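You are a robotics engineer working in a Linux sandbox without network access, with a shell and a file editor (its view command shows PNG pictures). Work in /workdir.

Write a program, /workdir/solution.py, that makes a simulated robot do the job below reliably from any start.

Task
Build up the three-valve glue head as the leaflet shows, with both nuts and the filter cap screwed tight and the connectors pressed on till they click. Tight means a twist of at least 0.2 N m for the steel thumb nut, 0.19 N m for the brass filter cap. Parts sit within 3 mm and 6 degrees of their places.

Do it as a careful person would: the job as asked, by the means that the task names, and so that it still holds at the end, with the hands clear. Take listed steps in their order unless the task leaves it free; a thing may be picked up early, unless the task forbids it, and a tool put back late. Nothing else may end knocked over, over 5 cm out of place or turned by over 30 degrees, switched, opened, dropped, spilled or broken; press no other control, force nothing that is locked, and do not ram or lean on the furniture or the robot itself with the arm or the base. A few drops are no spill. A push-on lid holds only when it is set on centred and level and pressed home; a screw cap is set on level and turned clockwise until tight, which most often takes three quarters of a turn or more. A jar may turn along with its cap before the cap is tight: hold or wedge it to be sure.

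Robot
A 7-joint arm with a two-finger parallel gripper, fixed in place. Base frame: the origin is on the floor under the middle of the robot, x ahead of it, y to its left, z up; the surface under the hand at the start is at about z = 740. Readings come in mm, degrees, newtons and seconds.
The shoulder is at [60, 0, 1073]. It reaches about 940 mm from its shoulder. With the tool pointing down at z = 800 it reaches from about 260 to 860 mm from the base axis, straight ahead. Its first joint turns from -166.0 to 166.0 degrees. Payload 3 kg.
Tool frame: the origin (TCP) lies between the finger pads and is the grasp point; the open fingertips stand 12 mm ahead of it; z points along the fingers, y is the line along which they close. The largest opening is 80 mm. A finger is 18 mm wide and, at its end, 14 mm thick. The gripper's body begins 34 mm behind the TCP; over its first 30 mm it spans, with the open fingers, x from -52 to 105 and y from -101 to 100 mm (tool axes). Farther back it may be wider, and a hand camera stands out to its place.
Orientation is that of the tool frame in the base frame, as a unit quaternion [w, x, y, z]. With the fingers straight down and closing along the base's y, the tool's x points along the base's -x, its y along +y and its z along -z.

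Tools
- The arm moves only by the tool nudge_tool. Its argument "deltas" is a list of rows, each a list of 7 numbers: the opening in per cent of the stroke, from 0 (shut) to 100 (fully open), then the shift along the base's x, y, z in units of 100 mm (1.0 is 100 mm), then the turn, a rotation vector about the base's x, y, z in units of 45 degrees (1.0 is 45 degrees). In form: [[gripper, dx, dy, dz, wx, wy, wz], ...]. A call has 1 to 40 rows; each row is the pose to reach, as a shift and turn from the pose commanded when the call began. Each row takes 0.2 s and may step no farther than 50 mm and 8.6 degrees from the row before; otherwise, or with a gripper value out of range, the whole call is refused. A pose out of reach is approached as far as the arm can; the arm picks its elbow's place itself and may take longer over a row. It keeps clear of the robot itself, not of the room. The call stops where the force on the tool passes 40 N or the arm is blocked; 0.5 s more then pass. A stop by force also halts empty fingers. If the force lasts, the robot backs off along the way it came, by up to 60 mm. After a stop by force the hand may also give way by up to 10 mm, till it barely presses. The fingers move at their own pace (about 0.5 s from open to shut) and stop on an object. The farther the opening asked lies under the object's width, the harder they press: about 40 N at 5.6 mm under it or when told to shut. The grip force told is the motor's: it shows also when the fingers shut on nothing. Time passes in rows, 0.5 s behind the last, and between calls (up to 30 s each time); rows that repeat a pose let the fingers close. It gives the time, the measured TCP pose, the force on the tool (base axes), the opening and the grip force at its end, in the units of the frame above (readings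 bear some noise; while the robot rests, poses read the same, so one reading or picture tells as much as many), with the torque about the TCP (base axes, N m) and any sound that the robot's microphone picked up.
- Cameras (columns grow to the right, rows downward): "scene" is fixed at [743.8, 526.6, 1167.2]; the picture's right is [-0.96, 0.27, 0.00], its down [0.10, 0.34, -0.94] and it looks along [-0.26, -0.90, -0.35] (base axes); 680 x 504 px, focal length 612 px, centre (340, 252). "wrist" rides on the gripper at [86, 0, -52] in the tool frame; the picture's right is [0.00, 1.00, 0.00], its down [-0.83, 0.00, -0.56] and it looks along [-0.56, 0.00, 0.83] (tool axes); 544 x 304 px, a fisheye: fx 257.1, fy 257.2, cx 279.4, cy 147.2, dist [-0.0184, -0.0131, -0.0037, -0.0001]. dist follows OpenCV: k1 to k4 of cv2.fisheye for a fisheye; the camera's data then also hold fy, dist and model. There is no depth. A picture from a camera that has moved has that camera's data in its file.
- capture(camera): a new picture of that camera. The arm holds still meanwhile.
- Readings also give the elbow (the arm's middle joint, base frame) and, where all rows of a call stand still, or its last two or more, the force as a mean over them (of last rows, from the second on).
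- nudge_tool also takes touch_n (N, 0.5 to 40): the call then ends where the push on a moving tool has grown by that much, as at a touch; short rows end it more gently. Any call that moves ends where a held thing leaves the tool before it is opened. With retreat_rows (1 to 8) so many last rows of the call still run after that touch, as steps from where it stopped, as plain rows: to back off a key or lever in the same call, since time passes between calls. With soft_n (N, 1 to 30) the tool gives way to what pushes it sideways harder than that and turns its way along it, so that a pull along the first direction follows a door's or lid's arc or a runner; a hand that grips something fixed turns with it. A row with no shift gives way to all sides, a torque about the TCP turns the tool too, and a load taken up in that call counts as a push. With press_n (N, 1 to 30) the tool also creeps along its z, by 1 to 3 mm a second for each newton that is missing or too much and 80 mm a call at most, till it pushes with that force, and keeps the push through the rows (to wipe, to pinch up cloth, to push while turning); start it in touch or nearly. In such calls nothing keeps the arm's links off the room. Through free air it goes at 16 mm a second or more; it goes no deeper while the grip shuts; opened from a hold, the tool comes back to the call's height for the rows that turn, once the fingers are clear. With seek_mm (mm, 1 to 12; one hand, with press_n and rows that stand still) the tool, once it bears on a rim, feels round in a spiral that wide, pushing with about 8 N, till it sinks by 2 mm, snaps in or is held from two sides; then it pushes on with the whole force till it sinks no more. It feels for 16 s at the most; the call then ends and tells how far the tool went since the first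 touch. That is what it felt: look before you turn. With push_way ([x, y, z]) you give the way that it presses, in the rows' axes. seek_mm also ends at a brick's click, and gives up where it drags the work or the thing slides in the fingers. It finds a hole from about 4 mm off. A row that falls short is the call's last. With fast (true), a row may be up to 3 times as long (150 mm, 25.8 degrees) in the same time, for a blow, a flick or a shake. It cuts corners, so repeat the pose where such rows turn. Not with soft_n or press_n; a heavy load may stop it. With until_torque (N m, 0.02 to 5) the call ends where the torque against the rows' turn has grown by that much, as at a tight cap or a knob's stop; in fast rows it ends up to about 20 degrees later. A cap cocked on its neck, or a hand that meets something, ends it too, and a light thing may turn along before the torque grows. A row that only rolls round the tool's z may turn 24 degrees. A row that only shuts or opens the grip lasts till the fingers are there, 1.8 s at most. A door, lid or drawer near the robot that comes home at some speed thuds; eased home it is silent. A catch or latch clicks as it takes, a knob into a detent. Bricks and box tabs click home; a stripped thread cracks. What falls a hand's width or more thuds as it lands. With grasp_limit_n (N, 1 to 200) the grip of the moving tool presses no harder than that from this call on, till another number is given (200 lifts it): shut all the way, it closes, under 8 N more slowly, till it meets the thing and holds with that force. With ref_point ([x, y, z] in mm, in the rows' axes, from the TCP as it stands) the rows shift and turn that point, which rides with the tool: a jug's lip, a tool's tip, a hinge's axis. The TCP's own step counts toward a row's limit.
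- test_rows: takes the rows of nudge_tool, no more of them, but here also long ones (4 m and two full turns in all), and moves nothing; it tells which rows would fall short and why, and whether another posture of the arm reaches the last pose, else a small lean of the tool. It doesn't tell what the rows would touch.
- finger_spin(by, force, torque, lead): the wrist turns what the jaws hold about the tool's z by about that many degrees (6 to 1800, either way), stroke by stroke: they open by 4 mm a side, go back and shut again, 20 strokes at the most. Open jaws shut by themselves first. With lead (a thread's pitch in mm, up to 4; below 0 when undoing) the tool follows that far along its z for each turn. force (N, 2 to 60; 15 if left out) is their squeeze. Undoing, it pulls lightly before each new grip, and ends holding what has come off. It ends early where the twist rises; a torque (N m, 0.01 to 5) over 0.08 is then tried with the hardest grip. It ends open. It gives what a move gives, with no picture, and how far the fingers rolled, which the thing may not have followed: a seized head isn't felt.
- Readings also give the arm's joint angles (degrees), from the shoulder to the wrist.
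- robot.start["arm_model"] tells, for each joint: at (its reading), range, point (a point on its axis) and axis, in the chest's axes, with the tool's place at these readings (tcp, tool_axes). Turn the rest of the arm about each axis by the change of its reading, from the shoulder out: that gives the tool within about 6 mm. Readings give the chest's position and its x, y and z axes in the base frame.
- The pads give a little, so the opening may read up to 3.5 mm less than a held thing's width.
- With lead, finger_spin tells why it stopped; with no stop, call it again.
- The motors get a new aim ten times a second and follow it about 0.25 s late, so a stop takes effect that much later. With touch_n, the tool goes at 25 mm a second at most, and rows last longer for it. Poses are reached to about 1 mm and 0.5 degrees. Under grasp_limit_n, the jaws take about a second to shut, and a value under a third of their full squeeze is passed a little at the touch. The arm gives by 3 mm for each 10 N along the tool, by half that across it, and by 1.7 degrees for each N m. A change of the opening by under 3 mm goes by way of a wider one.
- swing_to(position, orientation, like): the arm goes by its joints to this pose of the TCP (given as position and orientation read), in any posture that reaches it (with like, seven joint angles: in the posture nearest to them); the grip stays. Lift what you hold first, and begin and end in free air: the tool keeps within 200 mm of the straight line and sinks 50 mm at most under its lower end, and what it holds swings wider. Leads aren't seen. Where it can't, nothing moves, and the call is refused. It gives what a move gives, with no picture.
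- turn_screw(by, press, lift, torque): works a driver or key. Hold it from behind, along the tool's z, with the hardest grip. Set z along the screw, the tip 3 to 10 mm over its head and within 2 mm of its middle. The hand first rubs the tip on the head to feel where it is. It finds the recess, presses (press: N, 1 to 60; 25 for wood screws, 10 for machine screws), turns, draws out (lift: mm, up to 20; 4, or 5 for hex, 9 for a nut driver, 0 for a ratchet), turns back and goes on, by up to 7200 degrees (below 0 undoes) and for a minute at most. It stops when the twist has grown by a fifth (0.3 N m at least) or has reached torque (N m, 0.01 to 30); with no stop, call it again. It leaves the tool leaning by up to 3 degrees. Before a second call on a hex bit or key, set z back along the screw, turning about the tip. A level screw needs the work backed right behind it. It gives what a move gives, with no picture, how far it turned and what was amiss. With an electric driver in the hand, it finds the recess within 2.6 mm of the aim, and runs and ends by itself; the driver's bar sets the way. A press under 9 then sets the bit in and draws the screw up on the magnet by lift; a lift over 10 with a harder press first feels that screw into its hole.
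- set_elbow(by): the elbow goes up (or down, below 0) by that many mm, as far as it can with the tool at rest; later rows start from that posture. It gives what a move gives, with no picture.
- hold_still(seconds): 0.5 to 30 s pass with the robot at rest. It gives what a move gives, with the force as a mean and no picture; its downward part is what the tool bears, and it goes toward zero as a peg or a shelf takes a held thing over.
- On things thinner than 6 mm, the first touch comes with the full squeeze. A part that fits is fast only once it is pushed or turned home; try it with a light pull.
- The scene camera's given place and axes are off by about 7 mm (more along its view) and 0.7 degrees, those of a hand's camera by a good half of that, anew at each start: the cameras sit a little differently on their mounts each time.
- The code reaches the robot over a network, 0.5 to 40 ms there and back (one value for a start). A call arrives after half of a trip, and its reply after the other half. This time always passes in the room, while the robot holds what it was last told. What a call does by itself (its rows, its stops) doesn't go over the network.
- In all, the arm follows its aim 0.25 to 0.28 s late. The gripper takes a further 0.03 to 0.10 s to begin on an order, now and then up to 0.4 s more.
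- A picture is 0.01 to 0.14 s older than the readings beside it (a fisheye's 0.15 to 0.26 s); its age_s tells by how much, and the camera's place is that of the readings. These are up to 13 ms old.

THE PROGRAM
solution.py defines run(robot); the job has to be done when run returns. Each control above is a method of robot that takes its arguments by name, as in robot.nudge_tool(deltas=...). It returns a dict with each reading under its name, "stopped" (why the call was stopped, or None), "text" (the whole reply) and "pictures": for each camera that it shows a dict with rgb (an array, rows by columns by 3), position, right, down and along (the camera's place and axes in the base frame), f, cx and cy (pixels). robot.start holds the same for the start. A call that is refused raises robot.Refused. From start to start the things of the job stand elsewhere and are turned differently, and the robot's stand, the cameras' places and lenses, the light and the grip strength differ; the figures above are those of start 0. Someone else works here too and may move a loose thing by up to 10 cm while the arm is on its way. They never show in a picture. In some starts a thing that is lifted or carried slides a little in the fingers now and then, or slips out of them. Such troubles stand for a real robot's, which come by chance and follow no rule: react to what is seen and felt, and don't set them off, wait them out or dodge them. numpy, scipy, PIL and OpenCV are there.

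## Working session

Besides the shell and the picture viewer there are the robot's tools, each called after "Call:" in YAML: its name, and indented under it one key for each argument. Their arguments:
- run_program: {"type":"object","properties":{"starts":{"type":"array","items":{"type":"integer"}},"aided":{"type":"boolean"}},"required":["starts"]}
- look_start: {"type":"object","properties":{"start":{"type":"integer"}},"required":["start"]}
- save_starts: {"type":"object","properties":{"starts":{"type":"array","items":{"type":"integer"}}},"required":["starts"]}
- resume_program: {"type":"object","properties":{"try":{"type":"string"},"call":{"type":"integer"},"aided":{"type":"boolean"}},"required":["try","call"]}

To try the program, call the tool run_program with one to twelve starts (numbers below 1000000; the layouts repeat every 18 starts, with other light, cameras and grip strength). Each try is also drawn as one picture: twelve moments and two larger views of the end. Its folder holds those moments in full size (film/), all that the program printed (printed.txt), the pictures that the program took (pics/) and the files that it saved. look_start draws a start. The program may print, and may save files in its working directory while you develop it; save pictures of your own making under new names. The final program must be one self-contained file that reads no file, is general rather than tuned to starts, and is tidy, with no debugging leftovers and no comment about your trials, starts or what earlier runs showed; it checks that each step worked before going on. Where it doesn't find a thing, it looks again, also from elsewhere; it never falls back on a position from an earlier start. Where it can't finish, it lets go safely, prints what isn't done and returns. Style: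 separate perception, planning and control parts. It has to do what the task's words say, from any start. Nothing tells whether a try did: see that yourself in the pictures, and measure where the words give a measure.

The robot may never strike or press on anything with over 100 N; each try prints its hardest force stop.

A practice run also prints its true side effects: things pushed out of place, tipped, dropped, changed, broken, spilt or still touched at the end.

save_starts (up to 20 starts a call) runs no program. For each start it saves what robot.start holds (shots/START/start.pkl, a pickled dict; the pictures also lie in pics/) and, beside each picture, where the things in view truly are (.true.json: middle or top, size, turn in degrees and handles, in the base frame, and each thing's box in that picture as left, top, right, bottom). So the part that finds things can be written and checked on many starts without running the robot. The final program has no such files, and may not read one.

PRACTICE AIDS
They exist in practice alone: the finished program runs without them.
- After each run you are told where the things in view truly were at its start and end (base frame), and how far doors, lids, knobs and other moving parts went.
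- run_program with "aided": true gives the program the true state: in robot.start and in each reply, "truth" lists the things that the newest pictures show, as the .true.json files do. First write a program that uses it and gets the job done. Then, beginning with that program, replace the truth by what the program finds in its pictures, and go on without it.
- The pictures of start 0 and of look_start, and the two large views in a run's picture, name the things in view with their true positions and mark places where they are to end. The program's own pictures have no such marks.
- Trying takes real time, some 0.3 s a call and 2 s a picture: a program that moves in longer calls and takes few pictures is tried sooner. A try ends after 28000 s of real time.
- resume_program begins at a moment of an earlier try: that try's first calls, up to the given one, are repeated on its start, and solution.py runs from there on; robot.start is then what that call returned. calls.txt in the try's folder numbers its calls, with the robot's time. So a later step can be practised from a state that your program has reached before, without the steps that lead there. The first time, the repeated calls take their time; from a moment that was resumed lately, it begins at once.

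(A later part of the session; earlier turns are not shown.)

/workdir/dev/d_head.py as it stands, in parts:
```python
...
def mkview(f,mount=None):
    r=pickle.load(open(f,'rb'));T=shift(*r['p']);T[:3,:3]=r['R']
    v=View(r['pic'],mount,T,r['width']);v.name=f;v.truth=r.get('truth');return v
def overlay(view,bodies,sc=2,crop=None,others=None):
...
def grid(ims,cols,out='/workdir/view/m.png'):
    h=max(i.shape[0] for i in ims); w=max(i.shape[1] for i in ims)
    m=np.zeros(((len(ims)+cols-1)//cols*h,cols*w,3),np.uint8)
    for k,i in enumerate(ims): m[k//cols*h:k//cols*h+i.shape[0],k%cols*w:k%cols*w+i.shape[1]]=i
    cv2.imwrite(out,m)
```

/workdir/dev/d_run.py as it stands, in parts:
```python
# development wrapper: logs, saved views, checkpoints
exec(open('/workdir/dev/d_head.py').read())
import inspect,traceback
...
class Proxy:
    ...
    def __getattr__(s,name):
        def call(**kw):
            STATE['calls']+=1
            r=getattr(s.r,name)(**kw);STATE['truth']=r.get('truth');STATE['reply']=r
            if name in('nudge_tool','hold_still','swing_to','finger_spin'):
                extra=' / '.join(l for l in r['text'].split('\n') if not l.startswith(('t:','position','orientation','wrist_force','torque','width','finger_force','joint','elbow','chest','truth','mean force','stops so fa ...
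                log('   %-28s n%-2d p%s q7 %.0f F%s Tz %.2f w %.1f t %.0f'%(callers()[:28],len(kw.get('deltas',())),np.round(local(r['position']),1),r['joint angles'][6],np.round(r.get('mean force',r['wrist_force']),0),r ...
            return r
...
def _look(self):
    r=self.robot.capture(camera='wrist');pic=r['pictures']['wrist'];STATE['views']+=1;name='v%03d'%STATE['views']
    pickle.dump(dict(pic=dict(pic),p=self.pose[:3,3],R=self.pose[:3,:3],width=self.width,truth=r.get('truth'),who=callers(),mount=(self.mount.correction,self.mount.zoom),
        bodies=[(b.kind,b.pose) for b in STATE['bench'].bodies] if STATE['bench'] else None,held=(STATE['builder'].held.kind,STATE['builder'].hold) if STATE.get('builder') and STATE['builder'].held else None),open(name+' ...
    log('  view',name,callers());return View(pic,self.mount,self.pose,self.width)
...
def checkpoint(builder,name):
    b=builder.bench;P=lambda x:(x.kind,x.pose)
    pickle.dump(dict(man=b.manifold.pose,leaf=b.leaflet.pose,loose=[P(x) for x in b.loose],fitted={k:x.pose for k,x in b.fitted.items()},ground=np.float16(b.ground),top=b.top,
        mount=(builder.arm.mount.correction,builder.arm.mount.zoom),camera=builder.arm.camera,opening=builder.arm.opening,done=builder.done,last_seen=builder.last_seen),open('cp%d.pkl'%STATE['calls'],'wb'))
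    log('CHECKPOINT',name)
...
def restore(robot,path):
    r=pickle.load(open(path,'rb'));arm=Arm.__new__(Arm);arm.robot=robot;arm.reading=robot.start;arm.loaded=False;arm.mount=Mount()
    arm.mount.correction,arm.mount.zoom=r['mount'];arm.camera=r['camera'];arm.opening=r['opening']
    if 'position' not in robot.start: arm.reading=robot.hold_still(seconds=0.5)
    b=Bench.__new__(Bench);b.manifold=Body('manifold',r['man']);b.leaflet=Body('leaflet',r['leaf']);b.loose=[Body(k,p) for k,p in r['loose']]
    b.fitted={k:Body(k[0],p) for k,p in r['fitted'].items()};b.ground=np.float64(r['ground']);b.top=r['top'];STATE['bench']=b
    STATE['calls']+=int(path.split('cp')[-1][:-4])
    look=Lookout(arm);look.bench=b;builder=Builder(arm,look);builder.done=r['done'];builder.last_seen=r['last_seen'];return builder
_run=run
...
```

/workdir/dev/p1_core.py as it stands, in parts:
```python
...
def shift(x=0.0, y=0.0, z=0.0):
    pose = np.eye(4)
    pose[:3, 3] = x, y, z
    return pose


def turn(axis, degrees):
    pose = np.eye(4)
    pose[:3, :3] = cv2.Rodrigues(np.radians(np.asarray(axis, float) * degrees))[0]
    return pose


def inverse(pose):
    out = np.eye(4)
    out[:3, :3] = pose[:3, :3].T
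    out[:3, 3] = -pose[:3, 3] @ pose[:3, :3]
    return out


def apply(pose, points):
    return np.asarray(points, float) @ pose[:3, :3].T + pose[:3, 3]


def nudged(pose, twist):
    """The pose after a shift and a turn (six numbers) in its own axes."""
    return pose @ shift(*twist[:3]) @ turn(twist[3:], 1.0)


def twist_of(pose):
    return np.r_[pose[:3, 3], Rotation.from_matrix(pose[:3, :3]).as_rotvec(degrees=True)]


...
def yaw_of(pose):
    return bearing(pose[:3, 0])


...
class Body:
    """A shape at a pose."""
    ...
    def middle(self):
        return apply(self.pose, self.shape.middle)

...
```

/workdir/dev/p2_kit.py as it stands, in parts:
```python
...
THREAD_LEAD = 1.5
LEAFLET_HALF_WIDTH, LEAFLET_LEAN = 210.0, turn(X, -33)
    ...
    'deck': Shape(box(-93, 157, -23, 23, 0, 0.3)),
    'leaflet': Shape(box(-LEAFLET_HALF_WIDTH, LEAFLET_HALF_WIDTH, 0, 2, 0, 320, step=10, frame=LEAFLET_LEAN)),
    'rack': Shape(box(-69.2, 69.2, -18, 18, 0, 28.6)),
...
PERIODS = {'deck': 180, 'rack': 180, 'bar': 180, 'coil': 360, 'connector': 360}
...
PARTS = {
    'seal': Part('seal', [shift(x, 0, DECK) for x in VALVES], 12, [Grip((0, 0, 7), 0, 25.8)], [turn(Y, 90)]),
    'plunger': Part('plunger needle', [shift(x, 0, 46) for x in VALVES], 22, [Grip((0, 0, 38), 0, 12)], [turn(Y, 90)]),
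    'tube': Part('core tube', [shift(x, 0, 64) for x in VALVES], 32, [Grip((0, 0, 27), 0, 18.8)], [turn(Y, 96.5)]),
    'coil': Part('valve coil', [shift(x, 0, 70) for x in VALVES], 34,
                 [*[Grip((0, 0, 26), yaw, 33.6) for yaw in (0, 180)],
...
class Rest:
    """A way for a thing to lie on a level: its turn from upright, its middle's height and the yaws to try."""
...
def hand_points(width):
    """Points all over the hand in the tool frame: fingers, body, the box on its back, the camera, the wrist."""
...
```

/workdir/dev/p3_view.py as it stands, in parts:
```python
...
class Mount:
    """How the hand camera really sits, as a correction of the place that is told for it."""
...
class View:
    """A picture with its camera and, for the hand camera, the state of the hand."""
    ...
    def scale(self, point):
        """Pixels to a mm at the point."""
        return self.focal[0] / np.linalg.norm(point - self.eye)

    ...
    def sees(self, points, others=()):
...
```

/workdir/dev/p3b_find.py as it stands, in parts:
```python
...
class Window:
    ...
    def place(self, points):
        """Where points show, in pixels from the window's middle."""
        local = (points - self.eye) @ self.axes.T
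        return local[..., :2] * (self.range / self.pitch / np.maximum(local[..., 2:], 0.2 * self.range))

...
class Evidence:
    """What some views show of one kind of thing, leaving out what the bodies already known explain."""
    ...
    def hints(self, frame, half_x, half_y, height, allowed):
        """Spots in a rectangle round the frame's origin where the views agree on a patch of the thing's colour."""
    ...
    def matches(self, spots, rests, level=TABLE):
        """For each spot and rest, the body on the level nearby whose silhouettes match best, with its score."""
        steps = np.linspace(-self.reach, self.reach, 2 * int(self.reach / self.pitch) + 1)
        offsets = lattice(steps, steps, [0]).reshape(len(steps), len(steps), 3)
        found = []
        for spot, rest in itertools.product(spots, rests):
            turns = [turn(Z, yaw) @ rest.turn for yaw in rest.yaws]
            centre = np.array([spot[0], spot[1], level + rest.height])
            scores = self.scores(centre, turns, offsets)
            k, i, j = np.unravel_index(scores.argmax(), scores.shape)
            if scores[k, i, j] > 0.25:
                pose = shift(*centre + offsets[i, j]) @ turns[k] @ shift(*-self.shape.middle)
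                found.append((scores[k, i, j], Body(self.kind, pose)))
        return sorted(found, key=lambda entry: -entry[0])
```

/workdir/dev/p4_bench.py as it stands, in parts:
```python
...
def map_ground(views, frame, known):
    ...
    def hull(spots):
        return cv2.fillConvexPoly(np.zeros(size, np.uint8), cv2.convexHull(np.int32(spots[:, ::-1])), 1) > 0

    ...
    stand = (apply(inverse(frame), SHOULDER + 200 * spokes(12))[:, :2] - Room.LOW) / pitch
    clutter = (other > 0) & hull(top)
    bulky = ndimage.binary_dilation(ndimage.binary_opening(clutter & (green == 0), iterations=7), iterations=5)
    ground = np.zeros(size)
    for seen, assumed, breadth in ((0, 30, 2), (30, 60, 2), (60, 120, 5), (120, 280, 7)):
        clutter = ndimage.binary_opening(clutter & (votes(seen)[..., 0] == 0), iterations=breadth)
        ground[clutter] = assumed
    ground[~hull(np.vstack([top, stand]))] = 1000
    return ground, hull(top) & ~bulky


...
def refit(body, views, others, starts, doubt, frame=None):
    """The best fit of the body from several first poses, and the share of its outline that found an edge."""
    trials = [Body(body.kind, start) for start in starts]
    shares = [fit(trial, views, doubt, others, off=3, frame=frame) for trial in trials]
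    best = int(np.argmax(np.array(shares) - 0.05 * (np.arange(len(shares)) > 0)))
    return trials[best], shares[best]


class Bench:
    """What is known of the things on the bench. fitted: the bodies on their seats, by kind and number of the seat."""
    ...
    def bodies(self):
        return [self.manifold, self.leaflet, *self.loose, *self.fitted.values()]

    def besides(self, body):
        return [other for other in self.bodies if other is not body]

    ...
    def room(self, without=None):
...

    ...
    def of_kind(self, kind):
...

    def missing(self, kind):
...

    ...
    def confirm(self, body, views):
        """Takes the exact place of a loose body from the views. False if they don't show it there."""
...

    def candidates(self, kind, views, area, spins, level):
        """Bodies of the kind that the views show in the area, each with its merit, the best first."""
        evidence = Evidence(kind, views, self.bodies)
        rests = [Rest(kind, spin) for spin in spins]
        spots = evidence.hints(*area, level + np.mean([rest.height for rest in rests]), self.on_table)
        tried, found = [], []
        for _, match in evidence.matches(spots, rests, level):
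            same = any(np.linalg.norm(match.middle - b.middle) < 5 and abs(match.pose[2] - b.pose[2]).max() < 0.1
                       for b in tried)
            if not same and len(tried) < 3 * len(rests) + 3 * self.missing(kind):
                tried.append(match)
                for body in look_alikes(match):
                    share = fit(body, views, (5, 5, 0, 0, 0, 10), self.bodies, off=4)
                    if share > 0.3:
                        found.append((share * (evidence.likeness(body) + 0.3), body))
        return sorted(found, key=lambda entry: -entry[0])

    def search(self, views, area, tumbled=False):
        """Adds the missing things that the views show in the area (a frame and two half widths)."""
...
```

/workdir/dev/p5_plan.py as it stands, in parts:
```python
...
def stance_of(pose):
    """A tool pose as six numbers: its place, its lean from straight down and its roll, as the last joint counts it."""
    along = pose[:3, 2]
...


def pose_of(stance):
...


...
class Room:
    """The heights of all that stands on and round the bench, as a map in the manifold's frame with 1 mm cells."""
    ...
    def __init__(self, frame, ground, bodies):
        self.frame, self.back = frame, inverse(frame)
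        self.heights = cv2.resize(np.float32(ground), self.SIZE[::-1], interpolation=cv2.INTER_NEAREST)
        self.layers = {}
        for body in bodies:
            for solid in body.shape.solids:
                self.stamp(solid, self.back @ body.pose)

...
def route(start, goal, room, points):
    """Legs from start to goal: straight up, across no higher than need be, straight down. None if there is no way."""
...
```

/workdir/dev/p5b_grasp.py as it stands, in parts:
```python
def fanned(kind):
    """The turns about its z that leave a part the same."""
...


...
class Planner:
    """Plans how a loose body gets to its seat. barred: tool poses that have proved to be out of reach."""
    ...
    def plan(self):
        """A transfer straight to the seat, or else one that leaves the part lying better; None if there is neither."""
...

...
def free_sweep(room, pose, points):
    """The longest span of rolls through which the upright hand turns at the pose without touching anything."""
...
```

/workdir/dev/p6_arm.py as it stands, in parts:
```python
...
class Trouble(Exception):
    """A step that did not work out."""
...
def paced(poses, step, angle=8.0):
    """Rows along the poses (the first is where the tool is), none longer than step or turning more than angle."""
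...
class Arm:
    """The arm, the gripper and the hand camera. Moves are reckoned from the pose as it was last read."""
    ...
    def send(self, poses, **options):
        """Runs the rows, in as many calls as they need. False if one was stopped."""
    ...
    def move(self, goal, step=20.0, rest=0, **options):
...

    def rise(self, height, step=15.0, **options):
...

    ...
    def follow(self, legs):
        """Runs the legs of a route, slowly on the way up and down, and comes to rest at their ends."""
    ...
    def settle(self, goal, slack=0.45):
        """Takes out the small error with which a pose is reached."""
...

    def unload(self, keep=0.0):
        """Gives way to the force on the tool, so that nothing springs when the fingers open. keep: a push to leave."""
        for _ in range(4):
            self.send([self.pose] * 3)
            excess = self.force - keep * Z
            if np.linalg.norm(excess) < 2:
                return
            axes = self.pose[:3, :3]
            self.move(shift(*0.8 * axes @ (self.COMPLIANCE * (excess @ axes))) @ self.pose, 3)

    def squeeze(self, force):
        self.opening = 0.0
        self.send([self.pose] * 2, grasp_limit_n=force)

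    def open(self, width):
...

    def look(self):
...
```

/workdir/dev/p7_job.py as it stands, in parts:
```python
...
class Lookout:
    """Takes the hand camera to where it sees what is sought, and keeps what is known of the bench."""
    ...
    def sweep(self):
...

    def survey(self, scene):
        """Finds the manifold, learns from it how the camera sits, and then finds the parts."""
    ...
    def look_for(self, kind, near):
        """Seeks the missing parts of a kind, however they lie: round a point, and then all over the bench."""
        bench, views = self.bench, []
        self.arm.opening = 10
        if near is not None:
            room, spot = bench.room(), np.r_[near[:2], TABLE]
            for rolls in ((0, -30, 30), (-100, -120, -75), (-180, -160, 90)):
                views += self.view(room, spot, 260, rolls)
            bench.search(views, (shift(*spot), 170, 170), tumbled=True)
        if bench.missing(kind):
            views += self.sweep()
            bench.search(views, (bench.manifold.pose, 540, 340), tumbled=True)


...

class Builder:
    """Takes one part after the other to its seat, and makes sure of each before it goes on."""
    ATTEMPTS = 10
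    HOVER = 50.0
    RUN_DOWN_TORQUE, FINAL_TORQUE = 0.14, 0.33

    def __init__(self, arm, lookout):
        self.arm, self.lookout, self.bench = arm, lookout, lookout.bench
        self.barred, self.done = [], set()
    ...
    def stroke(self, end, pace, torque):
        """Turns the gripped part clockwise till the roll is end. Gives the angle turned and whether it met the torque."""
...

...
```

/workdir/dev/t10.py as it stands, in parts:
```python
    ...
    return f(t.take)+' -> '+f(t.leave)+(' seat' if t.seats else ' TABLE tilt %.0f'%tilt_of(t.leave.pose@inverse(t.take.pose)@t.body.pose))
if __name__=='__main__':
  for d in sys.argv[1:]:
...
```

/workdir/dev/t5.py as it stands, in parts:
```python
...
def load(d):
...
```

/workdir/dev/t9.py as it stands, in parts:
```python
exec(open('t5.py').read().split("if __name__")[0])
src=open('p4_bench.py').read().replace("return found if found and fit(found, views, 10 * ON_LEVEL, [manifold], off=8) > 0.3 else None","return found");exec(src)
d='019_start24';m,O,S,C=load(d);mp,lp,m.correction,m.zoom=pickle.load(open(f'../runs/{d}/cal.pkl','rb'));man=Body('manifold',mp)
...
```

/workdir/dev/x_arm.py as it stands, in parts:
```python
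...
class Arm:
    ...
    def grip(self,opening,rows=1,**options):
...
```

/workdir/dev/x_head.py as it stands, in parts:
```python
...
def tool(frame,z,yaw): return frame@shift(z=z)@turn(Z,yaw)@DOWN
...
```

```bash
cd /workdir/dev; cat > vw.py <<'E'
exec(open('/workdir/dev/d_head.py').read())
def lv(run,n):
    f='/workdir/runs/%s/v%03d.pkl'%(run,n);r=pickle.load(open(f,'rb'));m=Mount();m.correction,m.zoom=r['mount'];v=mkview(f,m)
    v.bodies=[Body(k,p) for k,p in r['bodies'] or []];v.held=r['held'] and Body(r['held'][0],v.tool@inverse(r['held'][1]));v.who=r['who'];return v
if __name__=='__main__':
    ims=[];sc=float(os.environ.get('SC',2));h=int(os.environ.get('H',90))
    for n in sys.argv[2:]:
        v=lv(sys.argv[1],int(n));B=[v.held] if v.held else v.bodies[:1]+v.bodies[2:]
        if os.environ.get('RAW'): B=[]
        im=overlay(v,B,sc,(v.held.middle if v.held else apply(v.tool,(0,0,50)),h) if h else None,v.bodies+B).copy()
        cv2.putText(im,n+' '+v.who[:14],(3,14),0,.5,(0,255,255),1);ims.append(im)
    grid(ims,int(os.environ.get('C',4)))
E
python3 vw.py 020_start25 18 21 27 36 56 59 65 68
```

```text
(no output)
```

View /workdir/view/m.png

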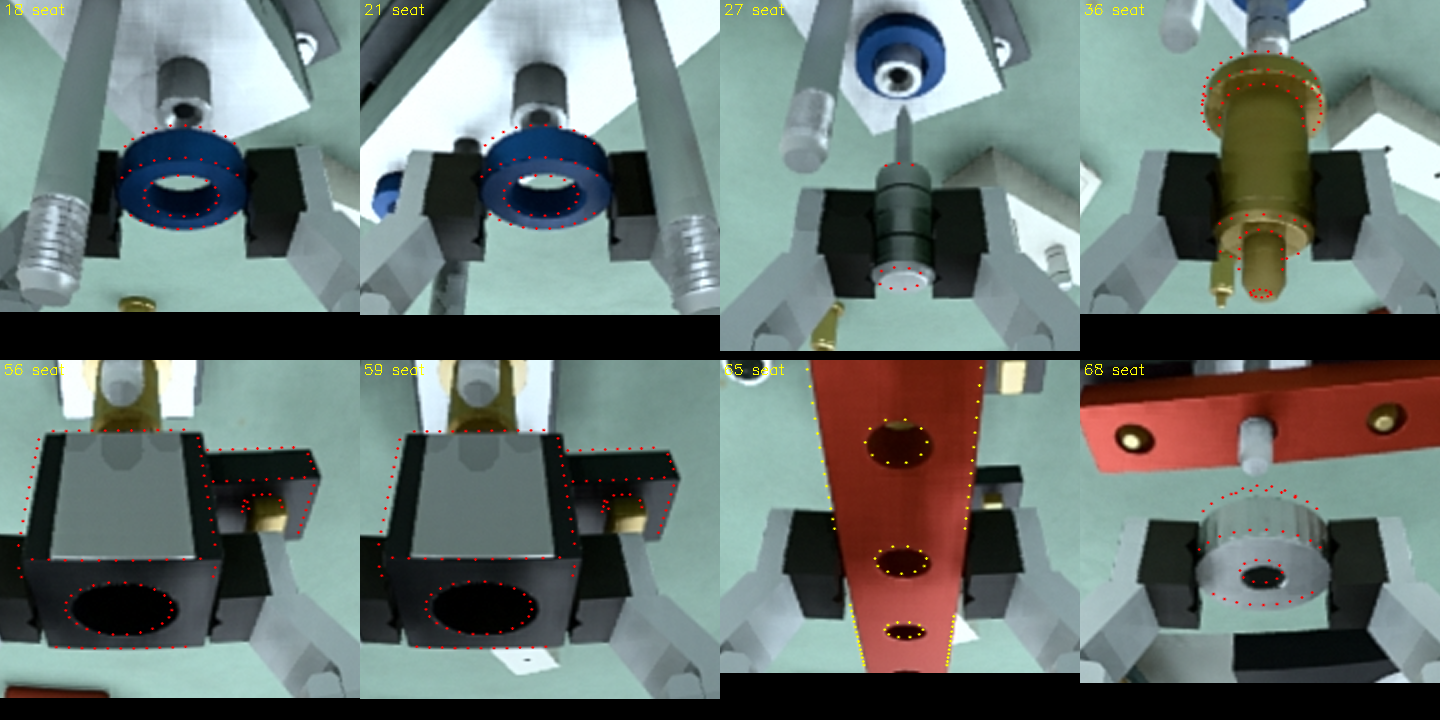

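```bash
cd /workdir/dev; cat >> vw.py <<'E'
def lcp(run,call):
    r=pickle.load(open('/workdir/runs/%s/cp%d.pkl'%(run,call),'rb'))
    b=Bench.__new__(Bench);b.manifold=Body('manifold',r['man']);b.leaflet=Body('leaflet',r['leaf']);b.loose=[Body(k,p) for k,p in r['loose']]
    b.fitted={k:Body(k[0],p) for k,p in r['fitted'].items()};b.ground=np.float64(r['ground']);b.top=r['top'];b.mount=r['mount'];return b
def lvs(run,ns,b):
    V=[lv(run,n) for n in ns]
    for v in V: v.mount.correction,v.mount.zoom=b.mount
    return V
def picture(bench,f=.4):
    im=np.uint8(np.clip(np.sqrt(bench.room().heights)*13,0,255));im=cv2.cvtColor(im,cv2.COLOR_GRAY2BGR)
    im[...,1]=np.maximum(im[...,1],60*cv2.resize(np.uint8(bench.top),Room.SIZE[::-1],interpolation=0))
    return cv2.resize(np.ascontiguousarray(im.transpose(1,0,2)[::-1]),None,fx=f,fy=f,interpolation=cv2.INTER_AREA)
E
cat > t11.py <<'E'
__name__='x';exec(open('vw.py').read())
b=lcp('020_start25',33);V=lvs('020_start25',range(3,17),b);L=lambda p:np.round(apply(inverse(b.manifold.pose),p))
b.loose=[x for x in b.loose if x.kind in('bar','cap','tube','seal','rack','plunger')]
ev=Evidence('coil',V,b.bodies);r=Rest('coil')
t=time.time();sp=ev.hints(b.manifold.pose,540,340,TABLE+r.height,b.on_table);print(len(sp),[tuple(L(s)[:2]) for s in sp][:14],time.time()-t)
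M=ev.matches(sp,[r]);print([(round(s,2),tuple(L(m.middle)[:2]),round(yaw_of(m.pose))) for s,m in M[:16]],time.time()-t)
print([(round(s,2),tuple(L(m.middle)[:2])) for s,m in b.candidates('coil',V,(b.manifold.pose,540,340),[np.eye(4)],TABLE)],time.time()-t)
grid([picture(b)]+[overlay(v,[],1) for v in (V[0],V[7])],2)
E
python3 t11.py | sed 's/np.float64//g;s/np.float32//g'
```

```text
40 [((227.0), (58.0)), ((369.0), (86.0)), ((284.0), (115.0)), ((409.0), (-187.0)), ((426.0), (194.0)), ((153.0), (137.0)), ((216.0), (-113.0)), ((-34.0), (-340.0)), ((489.0), (35.0)), ((-11.0), (-340.0)), ((11.0), (-340.0)), ((131.0), (132.0)), ((34.0), (-340.0)), ((193.0), (-124.0))] 0.022438764572143555
[((0.75), ((139.0), (134.0)), 163), ((0.74), ((138.0), (133.0)), 163), ((0.72), ((-159.0), (304.0)), -93), ((0.72), ((-159.0), (307.0)), -93), ((0.7), ((201.0), (-119.0)), -128), ((0.7), ((202.0), (-122.0)), -128), ((0.66), ((-159.0), (332.0)), 93), ((0.58), ((-161.0), (283.0)), -93), ((0.51), ((486.0), (20.0)), -70), ((0.46), ((-161.0), (261.0)), -93), ((0.41), ((25.0), (-355.0)), 12), ((0.41), ((27.0), (-355.0)), 174), ((0.4), ((385.0), (93.0)), 23), ((0.38), ((359.0), (-353.0)), 12), ((0.38), ((4.0), (-355.0)), 174), ((0.37), ((312.0), (-351.0)), 12)] 5.929646253585815
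[(0.81, ((137.0), (133.0))), (0.79, ((201.0), (-120.0))), (0.58, ((154.0), (141.0))), (0.56, ((218.0), (-116.0))), (0.47, ((162.0), (125.0))), (0.42, ((214.0), (-98.0))), (0.41, ((486.0), (17.0))), (0.4, ((196.0), (-103.0))), (0.38, ((146.0), (117.0))), (0.3, ((-158.0), (331.0))), (0.22, ((494.0), (34.0)))] 14.585094690322876
```

View /workdir/view/m.png

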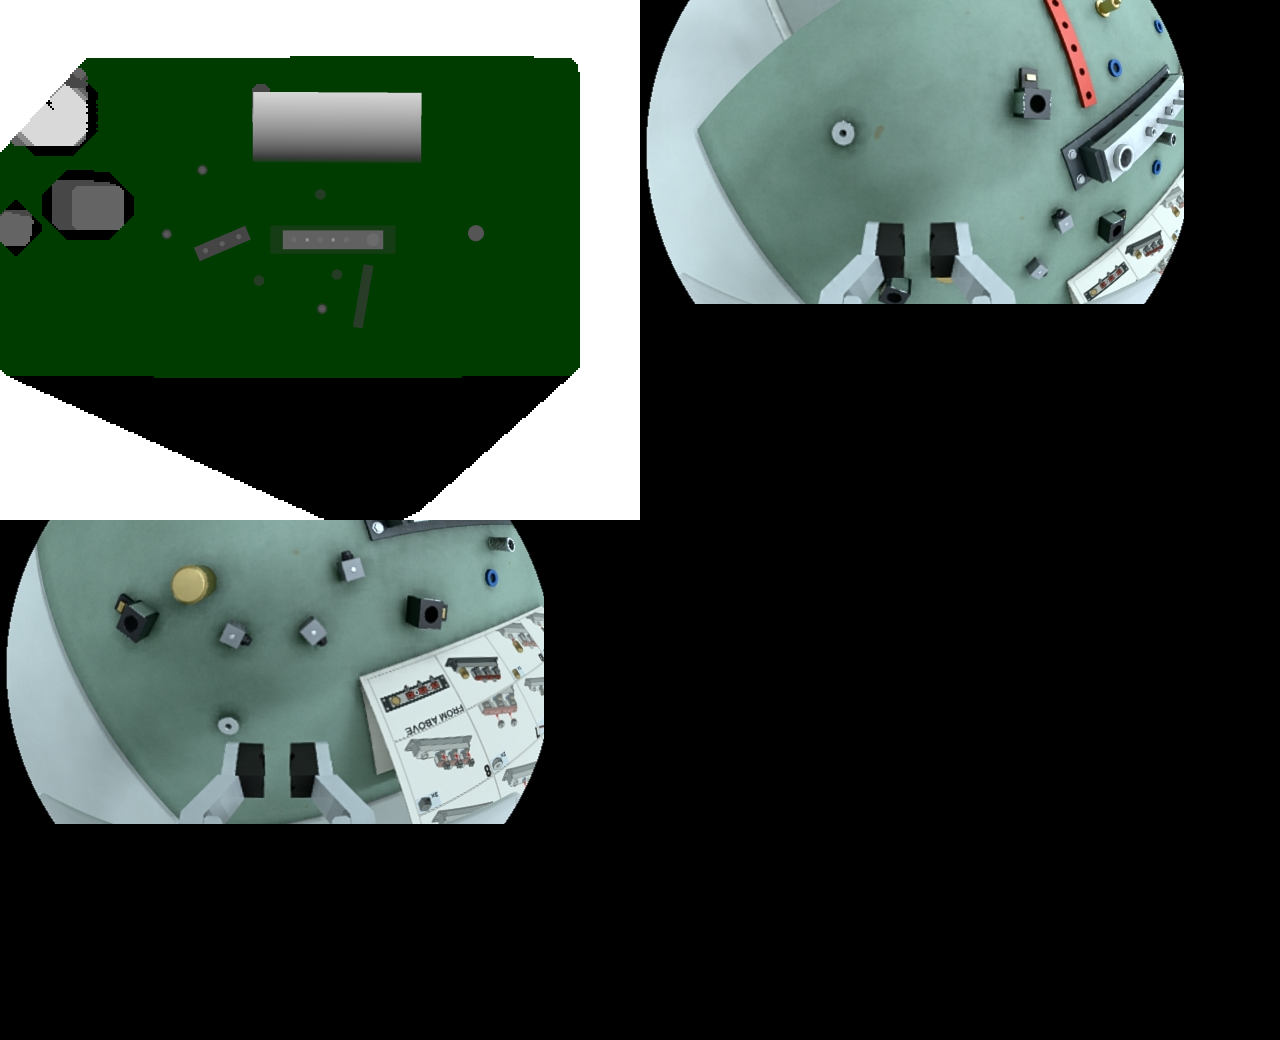

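```bash
cd /workdir/dev; python3 - <<'E'
def sub(f,a,b,n=1):
    s=open(f).read();assert s.count(a)>=1,(f,a);open(f,'w').write(s.replace(a,b) if n==0 else s.replace(a,b,n))
sub('p3b_find.py','''            scores = self.scores(centre, turns, offsets)
            k, i, j = np.unravel_index(scores.argmax(), scores.shape)
            if scores[k, i, j] > 0.25:
                pose = shift(*centre + offsets[i, j]) @ turns[k] @ shift(*-self.shape.middle)
''','''            for _ in range(2):
                scores = self.scores(centre, turns, offsets)
                k, i, j = np.unravel_index(scores.argmax(), scores.shape)
                centre = centre + offsets[i, j]
                if scores[k, i, j] < 0.35 or np.abs(offsets[i, j]).max() < self.reach - 0.1:
                    break
            if scores[k, i, j] > 0.25:
                pose = shift(*centre) @ turns[k] @ shift(*-self.shape.middle)
''')
sub('p2_kit.py','''0, 320, step=10, frame=LEAFLET_LEAN)),''','''0, 320, step=10, frame=LEAFLET_LEAN),
                     box(-LEAFLET_HALF_WIDTH, LEAFLET_HALF_WIDTH, 2, 175, 0, 1, edges='none')),''')
sub('p4_bench.py','return ground, hull(top) & ~bulky','return ground, ndimage.binary_erosion(hull(top), iterations=2) & ~bulky')
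sub('p4_bench.py','''    def candidates(self''','''    def review(self, views):
        """Forgets the loose things that the views have in plain sight and do not show where they were."""
        for body in list(self.loose):
            clear = [view for view in views if view.scale(body.middle) > 0.7
                     and view.sees(body.points[body.points[:, 2] >= body.middle[2]], self.besides(body)).mean() > 0.9]
            if clear and not self.confirm(body, clear):
                self.loose.remove(body)

    def candidates(self''')
s=open('p6_arm.py').read()
a=s.index('    def unload');b=s.index('    def squeeze')
s=s[:a]+'''    def unload(self, keep=0.0):
        """Gives way to the force on the tool, so that nothing springs when the fingers open. keep: a push to leave."""
        if 'mean force' not in self.reading:
            self.send([self.pose] * 3)
        for _ in range(4):
            excess, axes = self.force - keep * Z, self.pose[:3, :3]
            if np.linalg.norm(excess) < 4:
                return
            self.move(shift(*0.8 * axes @ (self.COMPLIANCE * (excess @ axes))) @ self.pose, 3, rest=3)

'''+s[b:]
open('p6_arm.py','w').write(s)
s=open('p7_job.py').read()
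s=s.replace('''            bench.search(views, (shift(*spot), 170, 170), tumbled=True)
''','''            bench.review(views)
            bench.search(views, (shift(*spot), 170, 170), tumbled=True)
''').replace('''            views += self.sweep()
            bench.search(''','''            views += self.sweep()
            bench.review(views)
            bench.search(''')
a=s.index('class Builder:')
s=s[:a]+'''class Handler:
    """Takes a part, carries it and lets it go. held: the body in the fingers; hold: the tool's pose in its frame."""
    HOVER = 50.0

    def __init__(self, arm, bench):
        self.arm, self.bench = arm, bench
        self.held, self.hold, self.origin, self.last_seen = None, None, None, None

    def travel(self, goal, opening):
        points = hand_points(round(opening))
        if self.held:
            points = np.vstack([points, apply(inverse(self.hold), self.held.shape.corners)])
        legs = route(self.arm.pose, goal, self.bench.room(), points)
        if not legs:
            raise Trouble('there is no free way for the hand')
        self.arm.follow(legs)

    def approach(self, goal):
        """Goes down to a pose, feeling for what may be in the way. True if it got there."""
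        arm, over = self.arm, shift(z=5) @ goal
        rows = paced([arm.pose, shift(z=30) @ goal, over], 10) + [over]
        if arm.send(rows, touch_n=8) and arm.move(goal, 3, rest=1, touch_n=8):
            arm.settle(goal, 0.6)
        else:
            arm.unload()
        return arm.pose[2, 3] < goal[2, 3] + 2.5

    def lose_sight(self, body, why):
        self.bench.loose.remove(body)
        self.last_seen = body.middle
        raise Trouble(why)

    def take(self, transfer):
        """Looks at the part from over it, and grips it where it then is."""
        arm, body, grasp = self.arm, transfer.body, transfer.take
        self.travel(shift(z=self.HOVER) @ grasp.pose, grasp.opening)
        arm.open(grasp.opening)
        before = body.pose
        if not self.bench.confirm(body, [arm.look()]):
            self.lose_sight(body, 'it is no longer where it was')
        grasp.pose = body.pose @ inverse(before) @ grasp.pose
        if not self.approach(grasp.pose):
            self.lose_sight(body, 'the fingers met something on their way down')
        arm.squeeze(PARTS[body.kind].squeeze)
        if not -3.5 < arm.width - transfer.grip.width < 1.5:
            width = arm.width
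            arm.open(grasp.opening)
            self.lose_sight(body, f'the fingers closed to {width:.1f} mm')
        hold = inverse(body.pose) @ arm.pose
        self.hold = hold @ shift(y=(inverse(hold) @ transfer.grip.frame)[1, 3])
        self.held, self.origin, arm.loaded = body, grasp, True
        self.bench.loose.remove(body)

    def in_hand(self):
        return Body(self.held.kind, self.arm.pose @ inverse(self.hold))

    def check_hold(self, view):
        """Finds from the view how the part lies in the fingers, in which it may have slid."""
        body = self.in_hand()
        seen, share = refit(body, [view], self.bench.bodies, [shift(z=-sag) @ body.pose for sag in (0, 4, 8)],
                            (1, 0.5, 3, 0.1, 3, 0.1), self.arm.pose)
        slide = twist_of(inverse(self.arm.pose) @ seen.pose @ self.hold) * (1, 0, 1, 0, 1, 0)
        if share > 0.4 and (np.hypot(slide[0], slide[2]) > 1.5 or abs(slide[4]) > 2.5):
            self.hold = self.hold @ inverse(nudged(np.eye(4), slide))

    def set_down(self, grasp):
        """Puts the part on the table; how it then lies has to be seen."""
        self.travel(shift(z=30) @ grasp.pose, grasp.opening)
        self.approach(grasp.pose)
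        self.let_go(grasp.opening)

    def let_go(self, opening):
        self.arm.unload()
        self.arm.open(opening)
        self.held, self.last_seen = None, self.arm.pose[:3, 3]
        self.arm.rise(self.HOVER, rest=1)


class Screwing:
    """Turns a threaded part on its seat, stroke by stroke. goal: the tool's pose on it once it is home."""
    LIGHT_GRIP, HARD_GRIP = 20.0, 200.0
    RUN_DOWN_TORQUE, TIGHTENING_TORQUE, PROOF_TORQUE = 0.14, 0.36, 0.22

    def __init__(self, arm, room, goal, opening):
        self.arm, self.goal, self.opening = arm, goal, opening
        self.low, self.high = free_sweep(room, goal, hand_points(opening))

    def stance(self, height, roll):
        return pose_of(np.r_[self.goal[:3, 3] + height * Z, 0, 0, roll])

    def roll(self, angle, pace, lead=0.0, **options):
        """Turns the hand clockwise, following a thread. Gives the angle that it turned and whether it was stopped."""
        start = self.arm.pose
        angles = np.linspace(0, angle, int(abs(angle) / pace) + 2)[1:]
        free = self.arm.send([start @ shift(z=lead * a / 360) @ turn(Z, a) for a in angles], **options)
        return stance_of(self.arm.pose)[5] - stance_of(start)[5], not free

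    def regrip(self, height, roll, force):
        self.arm.unload()
        self.arm.open(self.opening)
        self.roll(roll - stance_of(self.arm.pose)[5], 22)
        self.arm.settle(self.stance(height, roll), 0.6)
        self.arm.squeeze(force)
        self.arm.unload()

    def run_down(self, height):
        """Spins the gripped part, which stands so high over its seat, till the twist rises."""
        allowance = 360 * (1.6 * height / THREAD_LEAD + 1.5)
        while allowance > 0:
            angle, met = self.roll(max(5, self.high - stance_of(self.arm.pose)[5]), 20, THREAD_LEAD,
                                   until_torque=self.RUN_DOWN_TORQUE)
            height, allowance = max(0, height - THREAD_LEAD * angle / 360), allowance - max(angle, 30)
            if met:
                return
            self.regrip(height, self.low, self.LIGHT_GRIP)

    def back_off(self, height):
        """Undoes a part that binds before it is home by a stroke, and grips it anew."""
        self.regrip(height, self.high, self.HARD_GRIP)
        self.roll(self.low - self.high, 12, THREAD_LEAD, until_torque=self.TIGHTENING_TORQUE)
        self.regrip(height, self.low, self.LIGHT_GRIP)
        self.arm.unload(keep=5)

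    def meets(self, torque, span, pace):
        """Whether the part, turned with the hardest grip, resists with the torque within the span."""
        self.regrip(0, self.low, self.HARD_GRIP)
        return self.roll(min(span, self.high - self.low), pace, until_torque=torque)[1]

    def tighten(self):
        """Turns till the twist is well over what is asked, or the pads slip. True if the part then bears that twist."""
        for _ in range(3):
            firm = 0
            for _ in range(3):
                firm += self.meets(self.TIGHTENING_TORQUE, 80, 8)
                if firm == 2:
                    return True
            if self.meets(self.PROOF_TORQUE, 40, 3):
                return True
        return False


class Builder:
    """Takes one part after the other to its seat, and makes sure of each before it goes on."""
    ATTEMPTS = 10

    def __init__(self, arm, lookout):
        self.arm, self.lookout, self.bench = arm, lookout, lookout.bench
        self.handler = Handler(arm, self.bench)
        self.done = set()

    def build(self):
        for kind, part in PARTS.items():
            for index in range(len(part.seats)):
                self.install(kind, index)

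    def install(self, kind, index):
        for _ in range(self.ATTEMPTS):
            if (kind, index) in self.done:
                return
            try:
                self.attempt(kind, index)
            except Trouble as trouble:
                print(f'{PARTS[kind].name} {index + 1}: {trouble}')
                self.recover(trouble)
        if (kind, index) not in self.done:
            raise Trouble(f'{PARTS[kind].name} {index + 1} could not be fitted')

    def recover(self, trouble):
        """Gets the hand free after a trouble; a part that it still holds stays in it."""
        arm, handler = self.arm, self.handler
        if isinstance(trouble, Slip):
            handler.held, handler.last_seen, arm.loaded = None, arm.pose[:3, 3], False
        if not handler.held:
            if arm.opening == 0:
                arm.open(arm.width + SNUG)
            arm.rise(25, touch_n=15)

    def attempt(self, kind, index):
        """One step toward having the seat filled: a part is fitted, or else laid where it can be taken better."""
        handler = self.handler
        if handler.held:
            handler.set_down(handler.origin)
        if self.bench.missing(kind):
            self.lookout.look_for(kind, handler.last_seen)
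        transfer = self.choose(kind, index)
        handler.take(transfer)
        if transfer.seats:
            self.seat(transfer, index)
            self.done.add((kind, index))
        else:
            handler.set_down(transfer.leave)

    def choose(self, kind, index):
        """The best transfer for any loose part of the kind."""
        plans = [Planner(self.bench, body, self.bench.seat(kind, index)).plan() for body in self.bench.of_kind(kind)]
        if not any(plans):
            raise Trouble('no such part is in sight that the hand can get at')
        return min(filter(None, plans), key=lambda plan: plan.cost + 200 * (not plan.seats))

    def seat(self, transfer, index):
        """Puts the held part on its seat, makes it fast, lets go and looks at it."""
        arm, handler, kind = self.arm, self.handler, transfer.body.kind
        part, opening = PARTS[kind], transfer.leave.opening
        spin = min(fanned(kind), key=lambda s: np.linalg.norm(
            gap(self.bench.seat(kind, index) @ s @ handler.hold, transfer.leave.pose)[1]))
        for _ in range(3):
            handler.travel(shift(z=part.mouth + 15) @ self.bench.seat(kind, index) @ spin @ handler.hold, opening)
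            view = arm.look()
            handler.check_hold(view)
            if kind == 'connector':
                self.locate_coil(index, view)
            goal = self.bench.seat(kind, index) @ spin @ handler.hold
            if self.insert(kind, goal):
                break
            arm.unload()
            arm.move(shift(z=part.mouth + 15) @ goal, 5)
        else:
            raise Trouble('it does not go onto its seat')
        if part.thread:
            self.screw(kind, index, Screwing(arm, self.bench.room(), goal, opening))
        else:
            handler.let_go(opening)
            self.accept(index, self.inspect(kind, index))

    def locate_coil(self, index, view):
        coil = self.bench.fitted['coil', index]
        others = [*self.bench.besides(coil), self.handler.in_hand()]
        seen, share = refit(coil, [view], others, [coil.pose], (0.5, 0.5, 0.2, 0.2, 0.2, 2), coil.pose)
        if share > 0.4:
            coil.pose = seen.pose

    def insert(self, kind, goal):
        """Lowers the part onto its seat, feeling round for the way in if it catches. True if it went home."""
        arm, part = self.arm, PARTS[kind]
        over = shift(z=part.mouth + 2.5) @ goal
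        arm.move(over, 5, rest=1, touch_n=8)
        arm.settle(over)
        if kind == 'connector':
            arm.move(goal, 2, touch_n=3)
            arm.send([arm.pose] * 2, press_n=30, seek_mm=3)
            return 'snap' in arm.heard
        home = goal[2, 3] + part.thread + 2.4
        arm.move(shift(z=part.thread - 3) @ goal, 4, rest=2, touch_n=8)
        if arm.pose[2, 3] > home:
            arm.send([arm.pose] * 2, press_n=10, seek_mm=4, push_way=[0, 0, -1])
        return arm.pose[2, 3] < home

    def screw(self, kind, index, screwing):
        """Runs the held part down its thread, looks that it is home, and tightens it."""
        arm, handler, seat = self.arm, self.handler, self.bench.seat(kind, index)
        height = PARTS[kind].thread
        handler.held, arm.loaded = None, False
        arm.unload(keep=4)
        for _ in range(4):
            screwing.run_down(height)
            handler.let_go(screwing.opening)
            body = self.inspect(kind, index)
            height = body.place[2] - seat[2, 3]
            if height > PARTS[kind].thread - 0.5:
                break
            handler.approach(screwing.stance(max(0, height), stance_of(arm.pose)[5]))
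            if height < 1.5:
                tight = screwing.tighten()
                handler.let_go(screwing.opening)
                if not tight:
                    print(f'{PARTS[kind].name} {index + 1}: the pads slip before it is proved tight')
                break
            screwing.back_off(height)
        self.accept(index, body)

    def inspect(self, kind, index):
        """The part as it is seen at its seat."""
        seat = self.bench.seat(kind, index)
        body, share = refit(Body(kind, seat), [self.arm.look()], self.bench.bodies,
                            [shift(z=up) @ seat for up in (0, 4, 8, 12)], (0.5, 0.5, 3, 1.5, 1.5, 4), seat)
        if share < 0.35:
            raise Trouble('it is not to be seen on its seat')
        return body

    def accept(self, index, body):
        """Counts the body as fitted if it sits as it should, and else as loose again."""
        seat = self.bench.seat(body.kind, index)
        error = twist_of(inverse(seat) @ body.pose)
        twisted = body.kind in PERIODS and abs(error[5]) > 2.5
        if twisted or np.linalg.norm(error[:3]) > 2.2 or np.linalg.norm(error[3:5]) > 4.5:
            self.bench.loose.append(body)
            raise Trouble('it does not sit right')
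        self.bench.fitted[body.kind, index] = Body(body.kind, seat @ turn(Z, error[5] * (body.kind == 'coil')))


def run(robot):
    arm = Arm(robot)
    lookout = Lookout(arm)
    lookout.survey(View(robot.start['pictures']['scene']))
    Builder(arm, lookout).build()
    arm.rise(80)
'''
open('p7_job.py','w').write(s)
sub('d_run.py',"held=(STATE['builder'].held.kind,STATE['builder'].hold) if STATE.get('builder') and STATE['builder'].held else None","held=(STATE['builder'].handler.held.kind,STATE['builder'].handler.hold) if STATE.get('builder') and STATE['builder'].handler.held else None")
sub('d_run.py',"last_seen=builder.last_seen","last_seen=builder.handler.last_seen")
sub('d_run.py',"builder.last_seen=r['last_seen']","builder.handler.last_seen=r['last_seen']")
sub('d_run.py',"w %.1f t %.0f'%(","w %.1f g %.0f t %.0f'%(")
sub('d_run.py',"r['width'],r['t'])","r['width'],r['finger_force'],r['t'])")
sub('d_run.py',"extra[:90]","extra.replace('the force on the tool','force').replace('; the commanded pose is now the measured one','').replace('; the commanded pose now lies on the row\\'s line, as far along as the tool got','')[:170]")
E
cat > ../solution.py <<'E'
exec(open('/workdir/dev/d_run.py').read())
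E
sed -i 's/^def run(robot):\n    try/XX/' d_run.py; python3 t11.py | sed 's/np.float64//g;s/np.float32//g' | tail -1
```

```text
[(0.81, ((137.0), (133.0))), (0.79, ((201.0), (-120.0))), (0.67, ((483.0), (15.0))), (0.58, ((154.0), (141.0))), (0.56, ((218.0), (-116.0))), (0.52, ((487.0), (32.0))), (0.47, ((162.0), (125.0))), (0.42, ((214.0), (-98.0))), (0.4, ((465.0), (19.0))), (0.4, ((196.0), (-103.0))), (0.38, ((146.0), (117.0))), (0.31, ((469.0), (36.0)))] 19.777916193008423
```

Call:
run_program:
  starts: [0,24,26]
  aided: true

```text
start 0: the program crashed; ended at 258 s after 130 calls; force stops 1, the hardest at 40 N; side effects: none; picture: runs/023_start0/film.png
truly, at the start (base frame, mm): small blue seal middle [692.0, -70.0, 744.0], turned 132.0 degrees; plunger needle middle [780.0, -203.0, 769.0], turned -127.0 degrees; core tube middle [529.0, -101.0, 766.0], turned 118.0 degrees; black valve coil middle [258.0, -564.0, 757.0], turned 138.0 degrees; small blue seal middle [612.0, -310.0, 744.0], turned -180.0 degrees; plunger needle middle [752.0, -239.0, 769.0], turned -127.0 degrees; core tube middle [684.0, -208.0, 766.0], turned 31.0 degrees; black valve coil middle [283.0, -696.0, 757.0], turned 52.0 degrees; small blue seal middle [742.0, -37.0, 744.0], turned 156.0 degrees; plunger needle middle [725.0, -274.0, 769.0], turned -127.0 degrees; core tube middle [422.0, -202.0, 766.0], turned -174.0 degrees; black valve coil middle [100.0, -513.0, 757.0], turned 112.0 degrees; red clamp bar middle [615.0, -411.0, 745.0], turned -141.0 degrees; short filter screen middle [409.0, -290.0, 763.0], turned -26.0 degrees; grey connector middle [443.0, -589.0, 752.0], turned 120.0 degrees; grey connector middle [207.0, -543.0, 752.0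], turned -24.0 degrees
truly, at the end (base frame, mm): small blue seal middle [542.0, -292.0, 800.0], turned 139.0 degrees; plunger needle middle [780.0, -203.0, 769.0], turned -127.0 degrees; core tube middle [529.0, -101.0, 766.0], turned 118.0 degrees; black valve coil middle [258.0, -564.0, 757.0], turned 138.0 degrees; small blue seal middle [450.0, -383.0, 800.0], turned 116.0 degrees; plunger needle middle [752.0, -239.0, 769.0], turned -127.0 degrees; core tube middle [684.0, -208.0, 766.0], turned 31.0 degrees; black valve coil middle [283.0, -696.0, 757.0], turned 52.0 degrees; small blue seal middle [496.0, -339.0, 800.0], turned 121.0 degrees; plunger needle middle [725.0, -274.0, 769.0], turned -127.0 degrees; core tube middle [422.0, -202.0, 766.0], turned -174.0 degrees; black valve coil middle [100.0, -513.0, 757.0], turned 112.0 degrees; red clamp bar middle [615.0, -411.0, 745.0], turned -141.0 degrees; short filter screen middle [409.0, -290.0, 763.0], turned -26.0 degrees; grey connector middle [443.0, -589.0, 752.0], turned 120.0 degrees; grey connector middle [207.0, -543.0, 752.0], turned -24.0 degrees
seal 1: the part slipped out of the fingers
plunger needle 1: no such part is in sight that the hand can get at
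plunger needle 1: no such part is in sight that the hand can get at
plunger needle 1: no such part is in sight that the hand can get at
plunger needle 1: no such part is in sight that the hand can get at
plunger needle 1: no such part is in sight that the hand can get at
plunger needle 1: no such part is in sight that the hand can get at
plunger needle 1: no such part is in sight that the hand can get at
plunger needle 1: no such part is in sight that the hand can get at
plunger needle 1: no such part is in sight that the hand can get at
plunger needle 1: no such part is in sight that the hand can get at
Traceback (most recent call last):
  File "<string>", line 66, in run
  File "/workdir/dev/p7_job.py", line 382, in run
    Builder(arm, lookout).build()
    ~~~~~~~~~~~~~~~~~~~~~~~~~~~^^
  File "/workdir/dev/p7_job.py", line 241, in build
    self.install(kind, index)
    ~~~~~~~~~~~~^^^^^^^^^^^^^
  File "/workdir/dev/p7_job.py", line 253, in install
    raise Trouble(f'{PARTS[kind].name} {index + 1} could not be fitted')
<run_path>.Trouble: plunger needle 1 could not be fitted

start 24: the program crashed; ended at 1934 s after 941 calls; force stops 22, the hardest at 56 N; side effects: gh plug2 is still touched; picture: runs/023_start24/film.png
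truly, at the start (base frame, mm): small blue seal middle [477.0, 323.0, 744.0], turned -19.0 degrees; plunger needle middle [737.0, 389.0, 769.0], turned -99.0 degrees; core tube middle [424.0, 55.0, 766.0], turned 25.0 degrees; black valve coil middle [467.0, -380.0, 757.0], turned 128.0 degrees; small blue seal middle [439.0, 135.0, 744.0], turned -52.0 degrees; plunger needle middle [729.0, 345.0, 769.0], turned -99.0 degrees; core tube middle [642.0, 249.0, 766.0], turned 162.0 degrees; black valve coil middle [693.0, -237.0, 757.0], turned 0.0 degrees; small blue seal middle [595.0, 357.0, 744.0], turned -38.0 degrees; plunger needle middle [722.0, 301.0, 769.0], turned -99.0 degrees; core tube middle [792.0, 299.0, 766.0], turned -110.0 degrees; black valve coil middle [553.0, -124.0, 757.0], turned -85.0 degrees; red clamp bar middle [742.0, 135.0, 745.0], turned -86.0 degrees; short filter screen middle [490.0, 97.0, 763.0], turned -155.0 degrees; grey connector middle [708.0, -39.0, 752.0], turned 104.0 degrees; grey connector middle [464.0, -150.0, 752.0], turned -51.0 degrees
truly, at the end (base frame, mm): small blue seal middle [590.0, 112.0, 800.0], turned -56.0 degrees; core tube middle [590.0, 111.0, 829.0], turned 27.0 degrees; black valve coil middle [576.0, 112.0, 827.0], turned -91.0 degrees; small blue seal middle [590.0, 47.0, 800.0], turned 159.0 degrees; core tube middle [591.0, 177.0, 829.0], turned 145.0 degrees; black valve coil middle [576.0, 47.0, 827.0], turned -91.0 degrees; small blue seal middle [590.0, 177.0, 800.0], turned -62.0 degrees; core tube middle [590.0, 47.0, 829.0], turned -105.0 degrees; black valve coil middle [578.0, 178.0, 827.0], turned -91.0 degrees; red clamp bar middle [591.0, 111.0, 849.0], turned -90.0 degrees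; short filter screen middle [490.0, 97.0, 763.0], turned -155.0 degrees; grey connector middle [555.0, 179.0, 832.0], turned -94.0 degrees; grey connector middle [554.0, 179.0, 858.0], turned -91.0 degrees; steel thumb nut middle [590.0, 79.0, 861.0], turned -20.0 degrees; steel thumb nut middle [590.0, 144.0, 861.0], turned -97.0 degrees; brass filter cap middle [711.0, -96.0, 761.0], turned 173.0 degrees
valve coil 1: it does not sit right
connector 1: it does not go onto its seat
connector 1: it does not sit right
connector 1: it is no longer where it was
connector 1: it does not go onto its seat
connector 1: it does not go onto its seat
connector 1: the part slipped out of the fingers
connector 1: it does not go onto its seat
connector 1: it does not go onto its seat
connector 1: it does not go onto its seat
connector 1: it does not go onto its seat
Traceback (most recent call last):
  File "<string>", line 66, in run
  File "/workdir/dev/p7_job.py", line 382, in run
    Builder(arm, lookout).build()
    ~~~~~~~~~~~~~~~~~~~~~~~~~~~^^
  File "/workdir/dev/p7_job.py", line 241, in build
    self.install(kind, index)
    ~~~~~~~~~~~~^^^^^^^^^^^^^
  File "/workdir/dev/p7_job.py", line 253, in install
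    raise Trouble(f'{PARTS[kind].name} {index + 1} could not be fitted')
<run_path>.Trouble: connector 1 could not be fitted

start 26: the program crashed; ended at 903 s after 570 calls; force stops 0; side effects: none; picture: runs/023_start26/film.png
truly, at the start (base frame, mm): small blue seal middle [516.0, -94.0, 744.0], turned -5.0 degrees; plunger needle middle [644.0, 252.0, 769.0], turned -101.0 degrees; core tube middle [879.0, 229.0, 766.0], turned -170.0 degrees; black valve coil middle [488.0, -255.0, 757.0], turned 62.0 degrees; small blue seal middle [557.0, 155.0, 744.0], turned 113.0 degrees; plunger needle middle [636.0, 208.0, 769.0], turned -101.0 degrees; core tube middle [762.0, -10.0, 766.0], turned 33.0 degrees; black valve coil middle [774.0, -326.0, 757.0], turned -77.0 degrees; small blue seal middle [441.0, 236.0, 744.0], turned 116.0 degrees; plunger needle middle [627.0, 164.0, 769.0], turned -101.0 degrees; core tube middle [356.0, 47.0, 766.0], turned -2.0 degrees; black valve coil middle [572.0, -386.0, 757.0], turned 144.0 degrees; red clamp bar middle [722.0, 113.0, 745.0], turned -92.0 degrees; short filter screen middle [561.0, -280.0, 763.0], turned 25.0 degrees; grey connector middle [638.0, -416.0, 752.0], turned -63.0 degrees; grey connector middle [827.0, -390.0, 752.0], turned -92.0 degrees
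truly, at the end (base frame, mm): black valve coil middle [577.0, -38.0, 827.0], turned -90.0 degrees; small blue seal middle [591.0, 27.0, 800.0], turned 118.0 degrees; black valve coil middle [577.0, -103.0, 827.0], turned -90.0 degrees; black valve coil middle [576.0, 26.0, 827.0], turned -89.0 degrees; red clamp bar middle [590.0, -39.0, 849.0], turned -90.0 degrees; short filter screen middle [561.0, -280.0, 763.0], turned 25.0 degrees; grey connector middle [553.0, 26.0, 832.0], turned -88.0 degrees; grey connector middle [827.0, -390.0, 752.0], turned -92.0 degrees; grey connector middle [554.0, -38.0, 832.0], turned -91.0 degrees; steel thumb nut middle [590.0, -6.0, 861.0], turned -9.0 degrees; steel thumb nut middle [590.0, -71.0, 861.0], turned -112.0 degrees; brass filter cap middle [622.0, -286.0, 761.0], turned -149.0 degrees
core tube 1: it is no longer where it was
connector 3: no such part is in sight that the hand can get at
connector 3: no such part is in sight that the hand can get at
connector 3: no such part is in sight that the hand can get at
connector 3: no such part is in sight that the hand can get at
connector 3: no such part is in sight that the hand can get at
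connector 3: no such part is in sight that the hand can get at
connector 3: no such part is in sight that the hand can get at
connector 3: no such part is in sight that the hand can get at
connector 3: no such part is in sight that the hand can get at
connector 3: no such part is in sight that the hand can get at
Traceback (most recent call last):
  File "<string>", line 66, in run
  File "/workdir/dev/p7_job.py", line 382, in run
    Builder(arm, lookout).build()
    ~~~~~~~~~~~~~~~~~~~~~~~~~~~^^
  File "/workdir/dev/p7_job.py", line 241, in build
    self.install(kind, index)
    ~~~~~~~~~~~~^^^^^^^^^^^^^
  File "/workdir/dev/p7_job.py", line 253, in install
    raise Trouble(f'{PARTS[kind].name} {index + 1} could not be fitted')
<run_path>.Trouble: connector 3 could not be fitted
```

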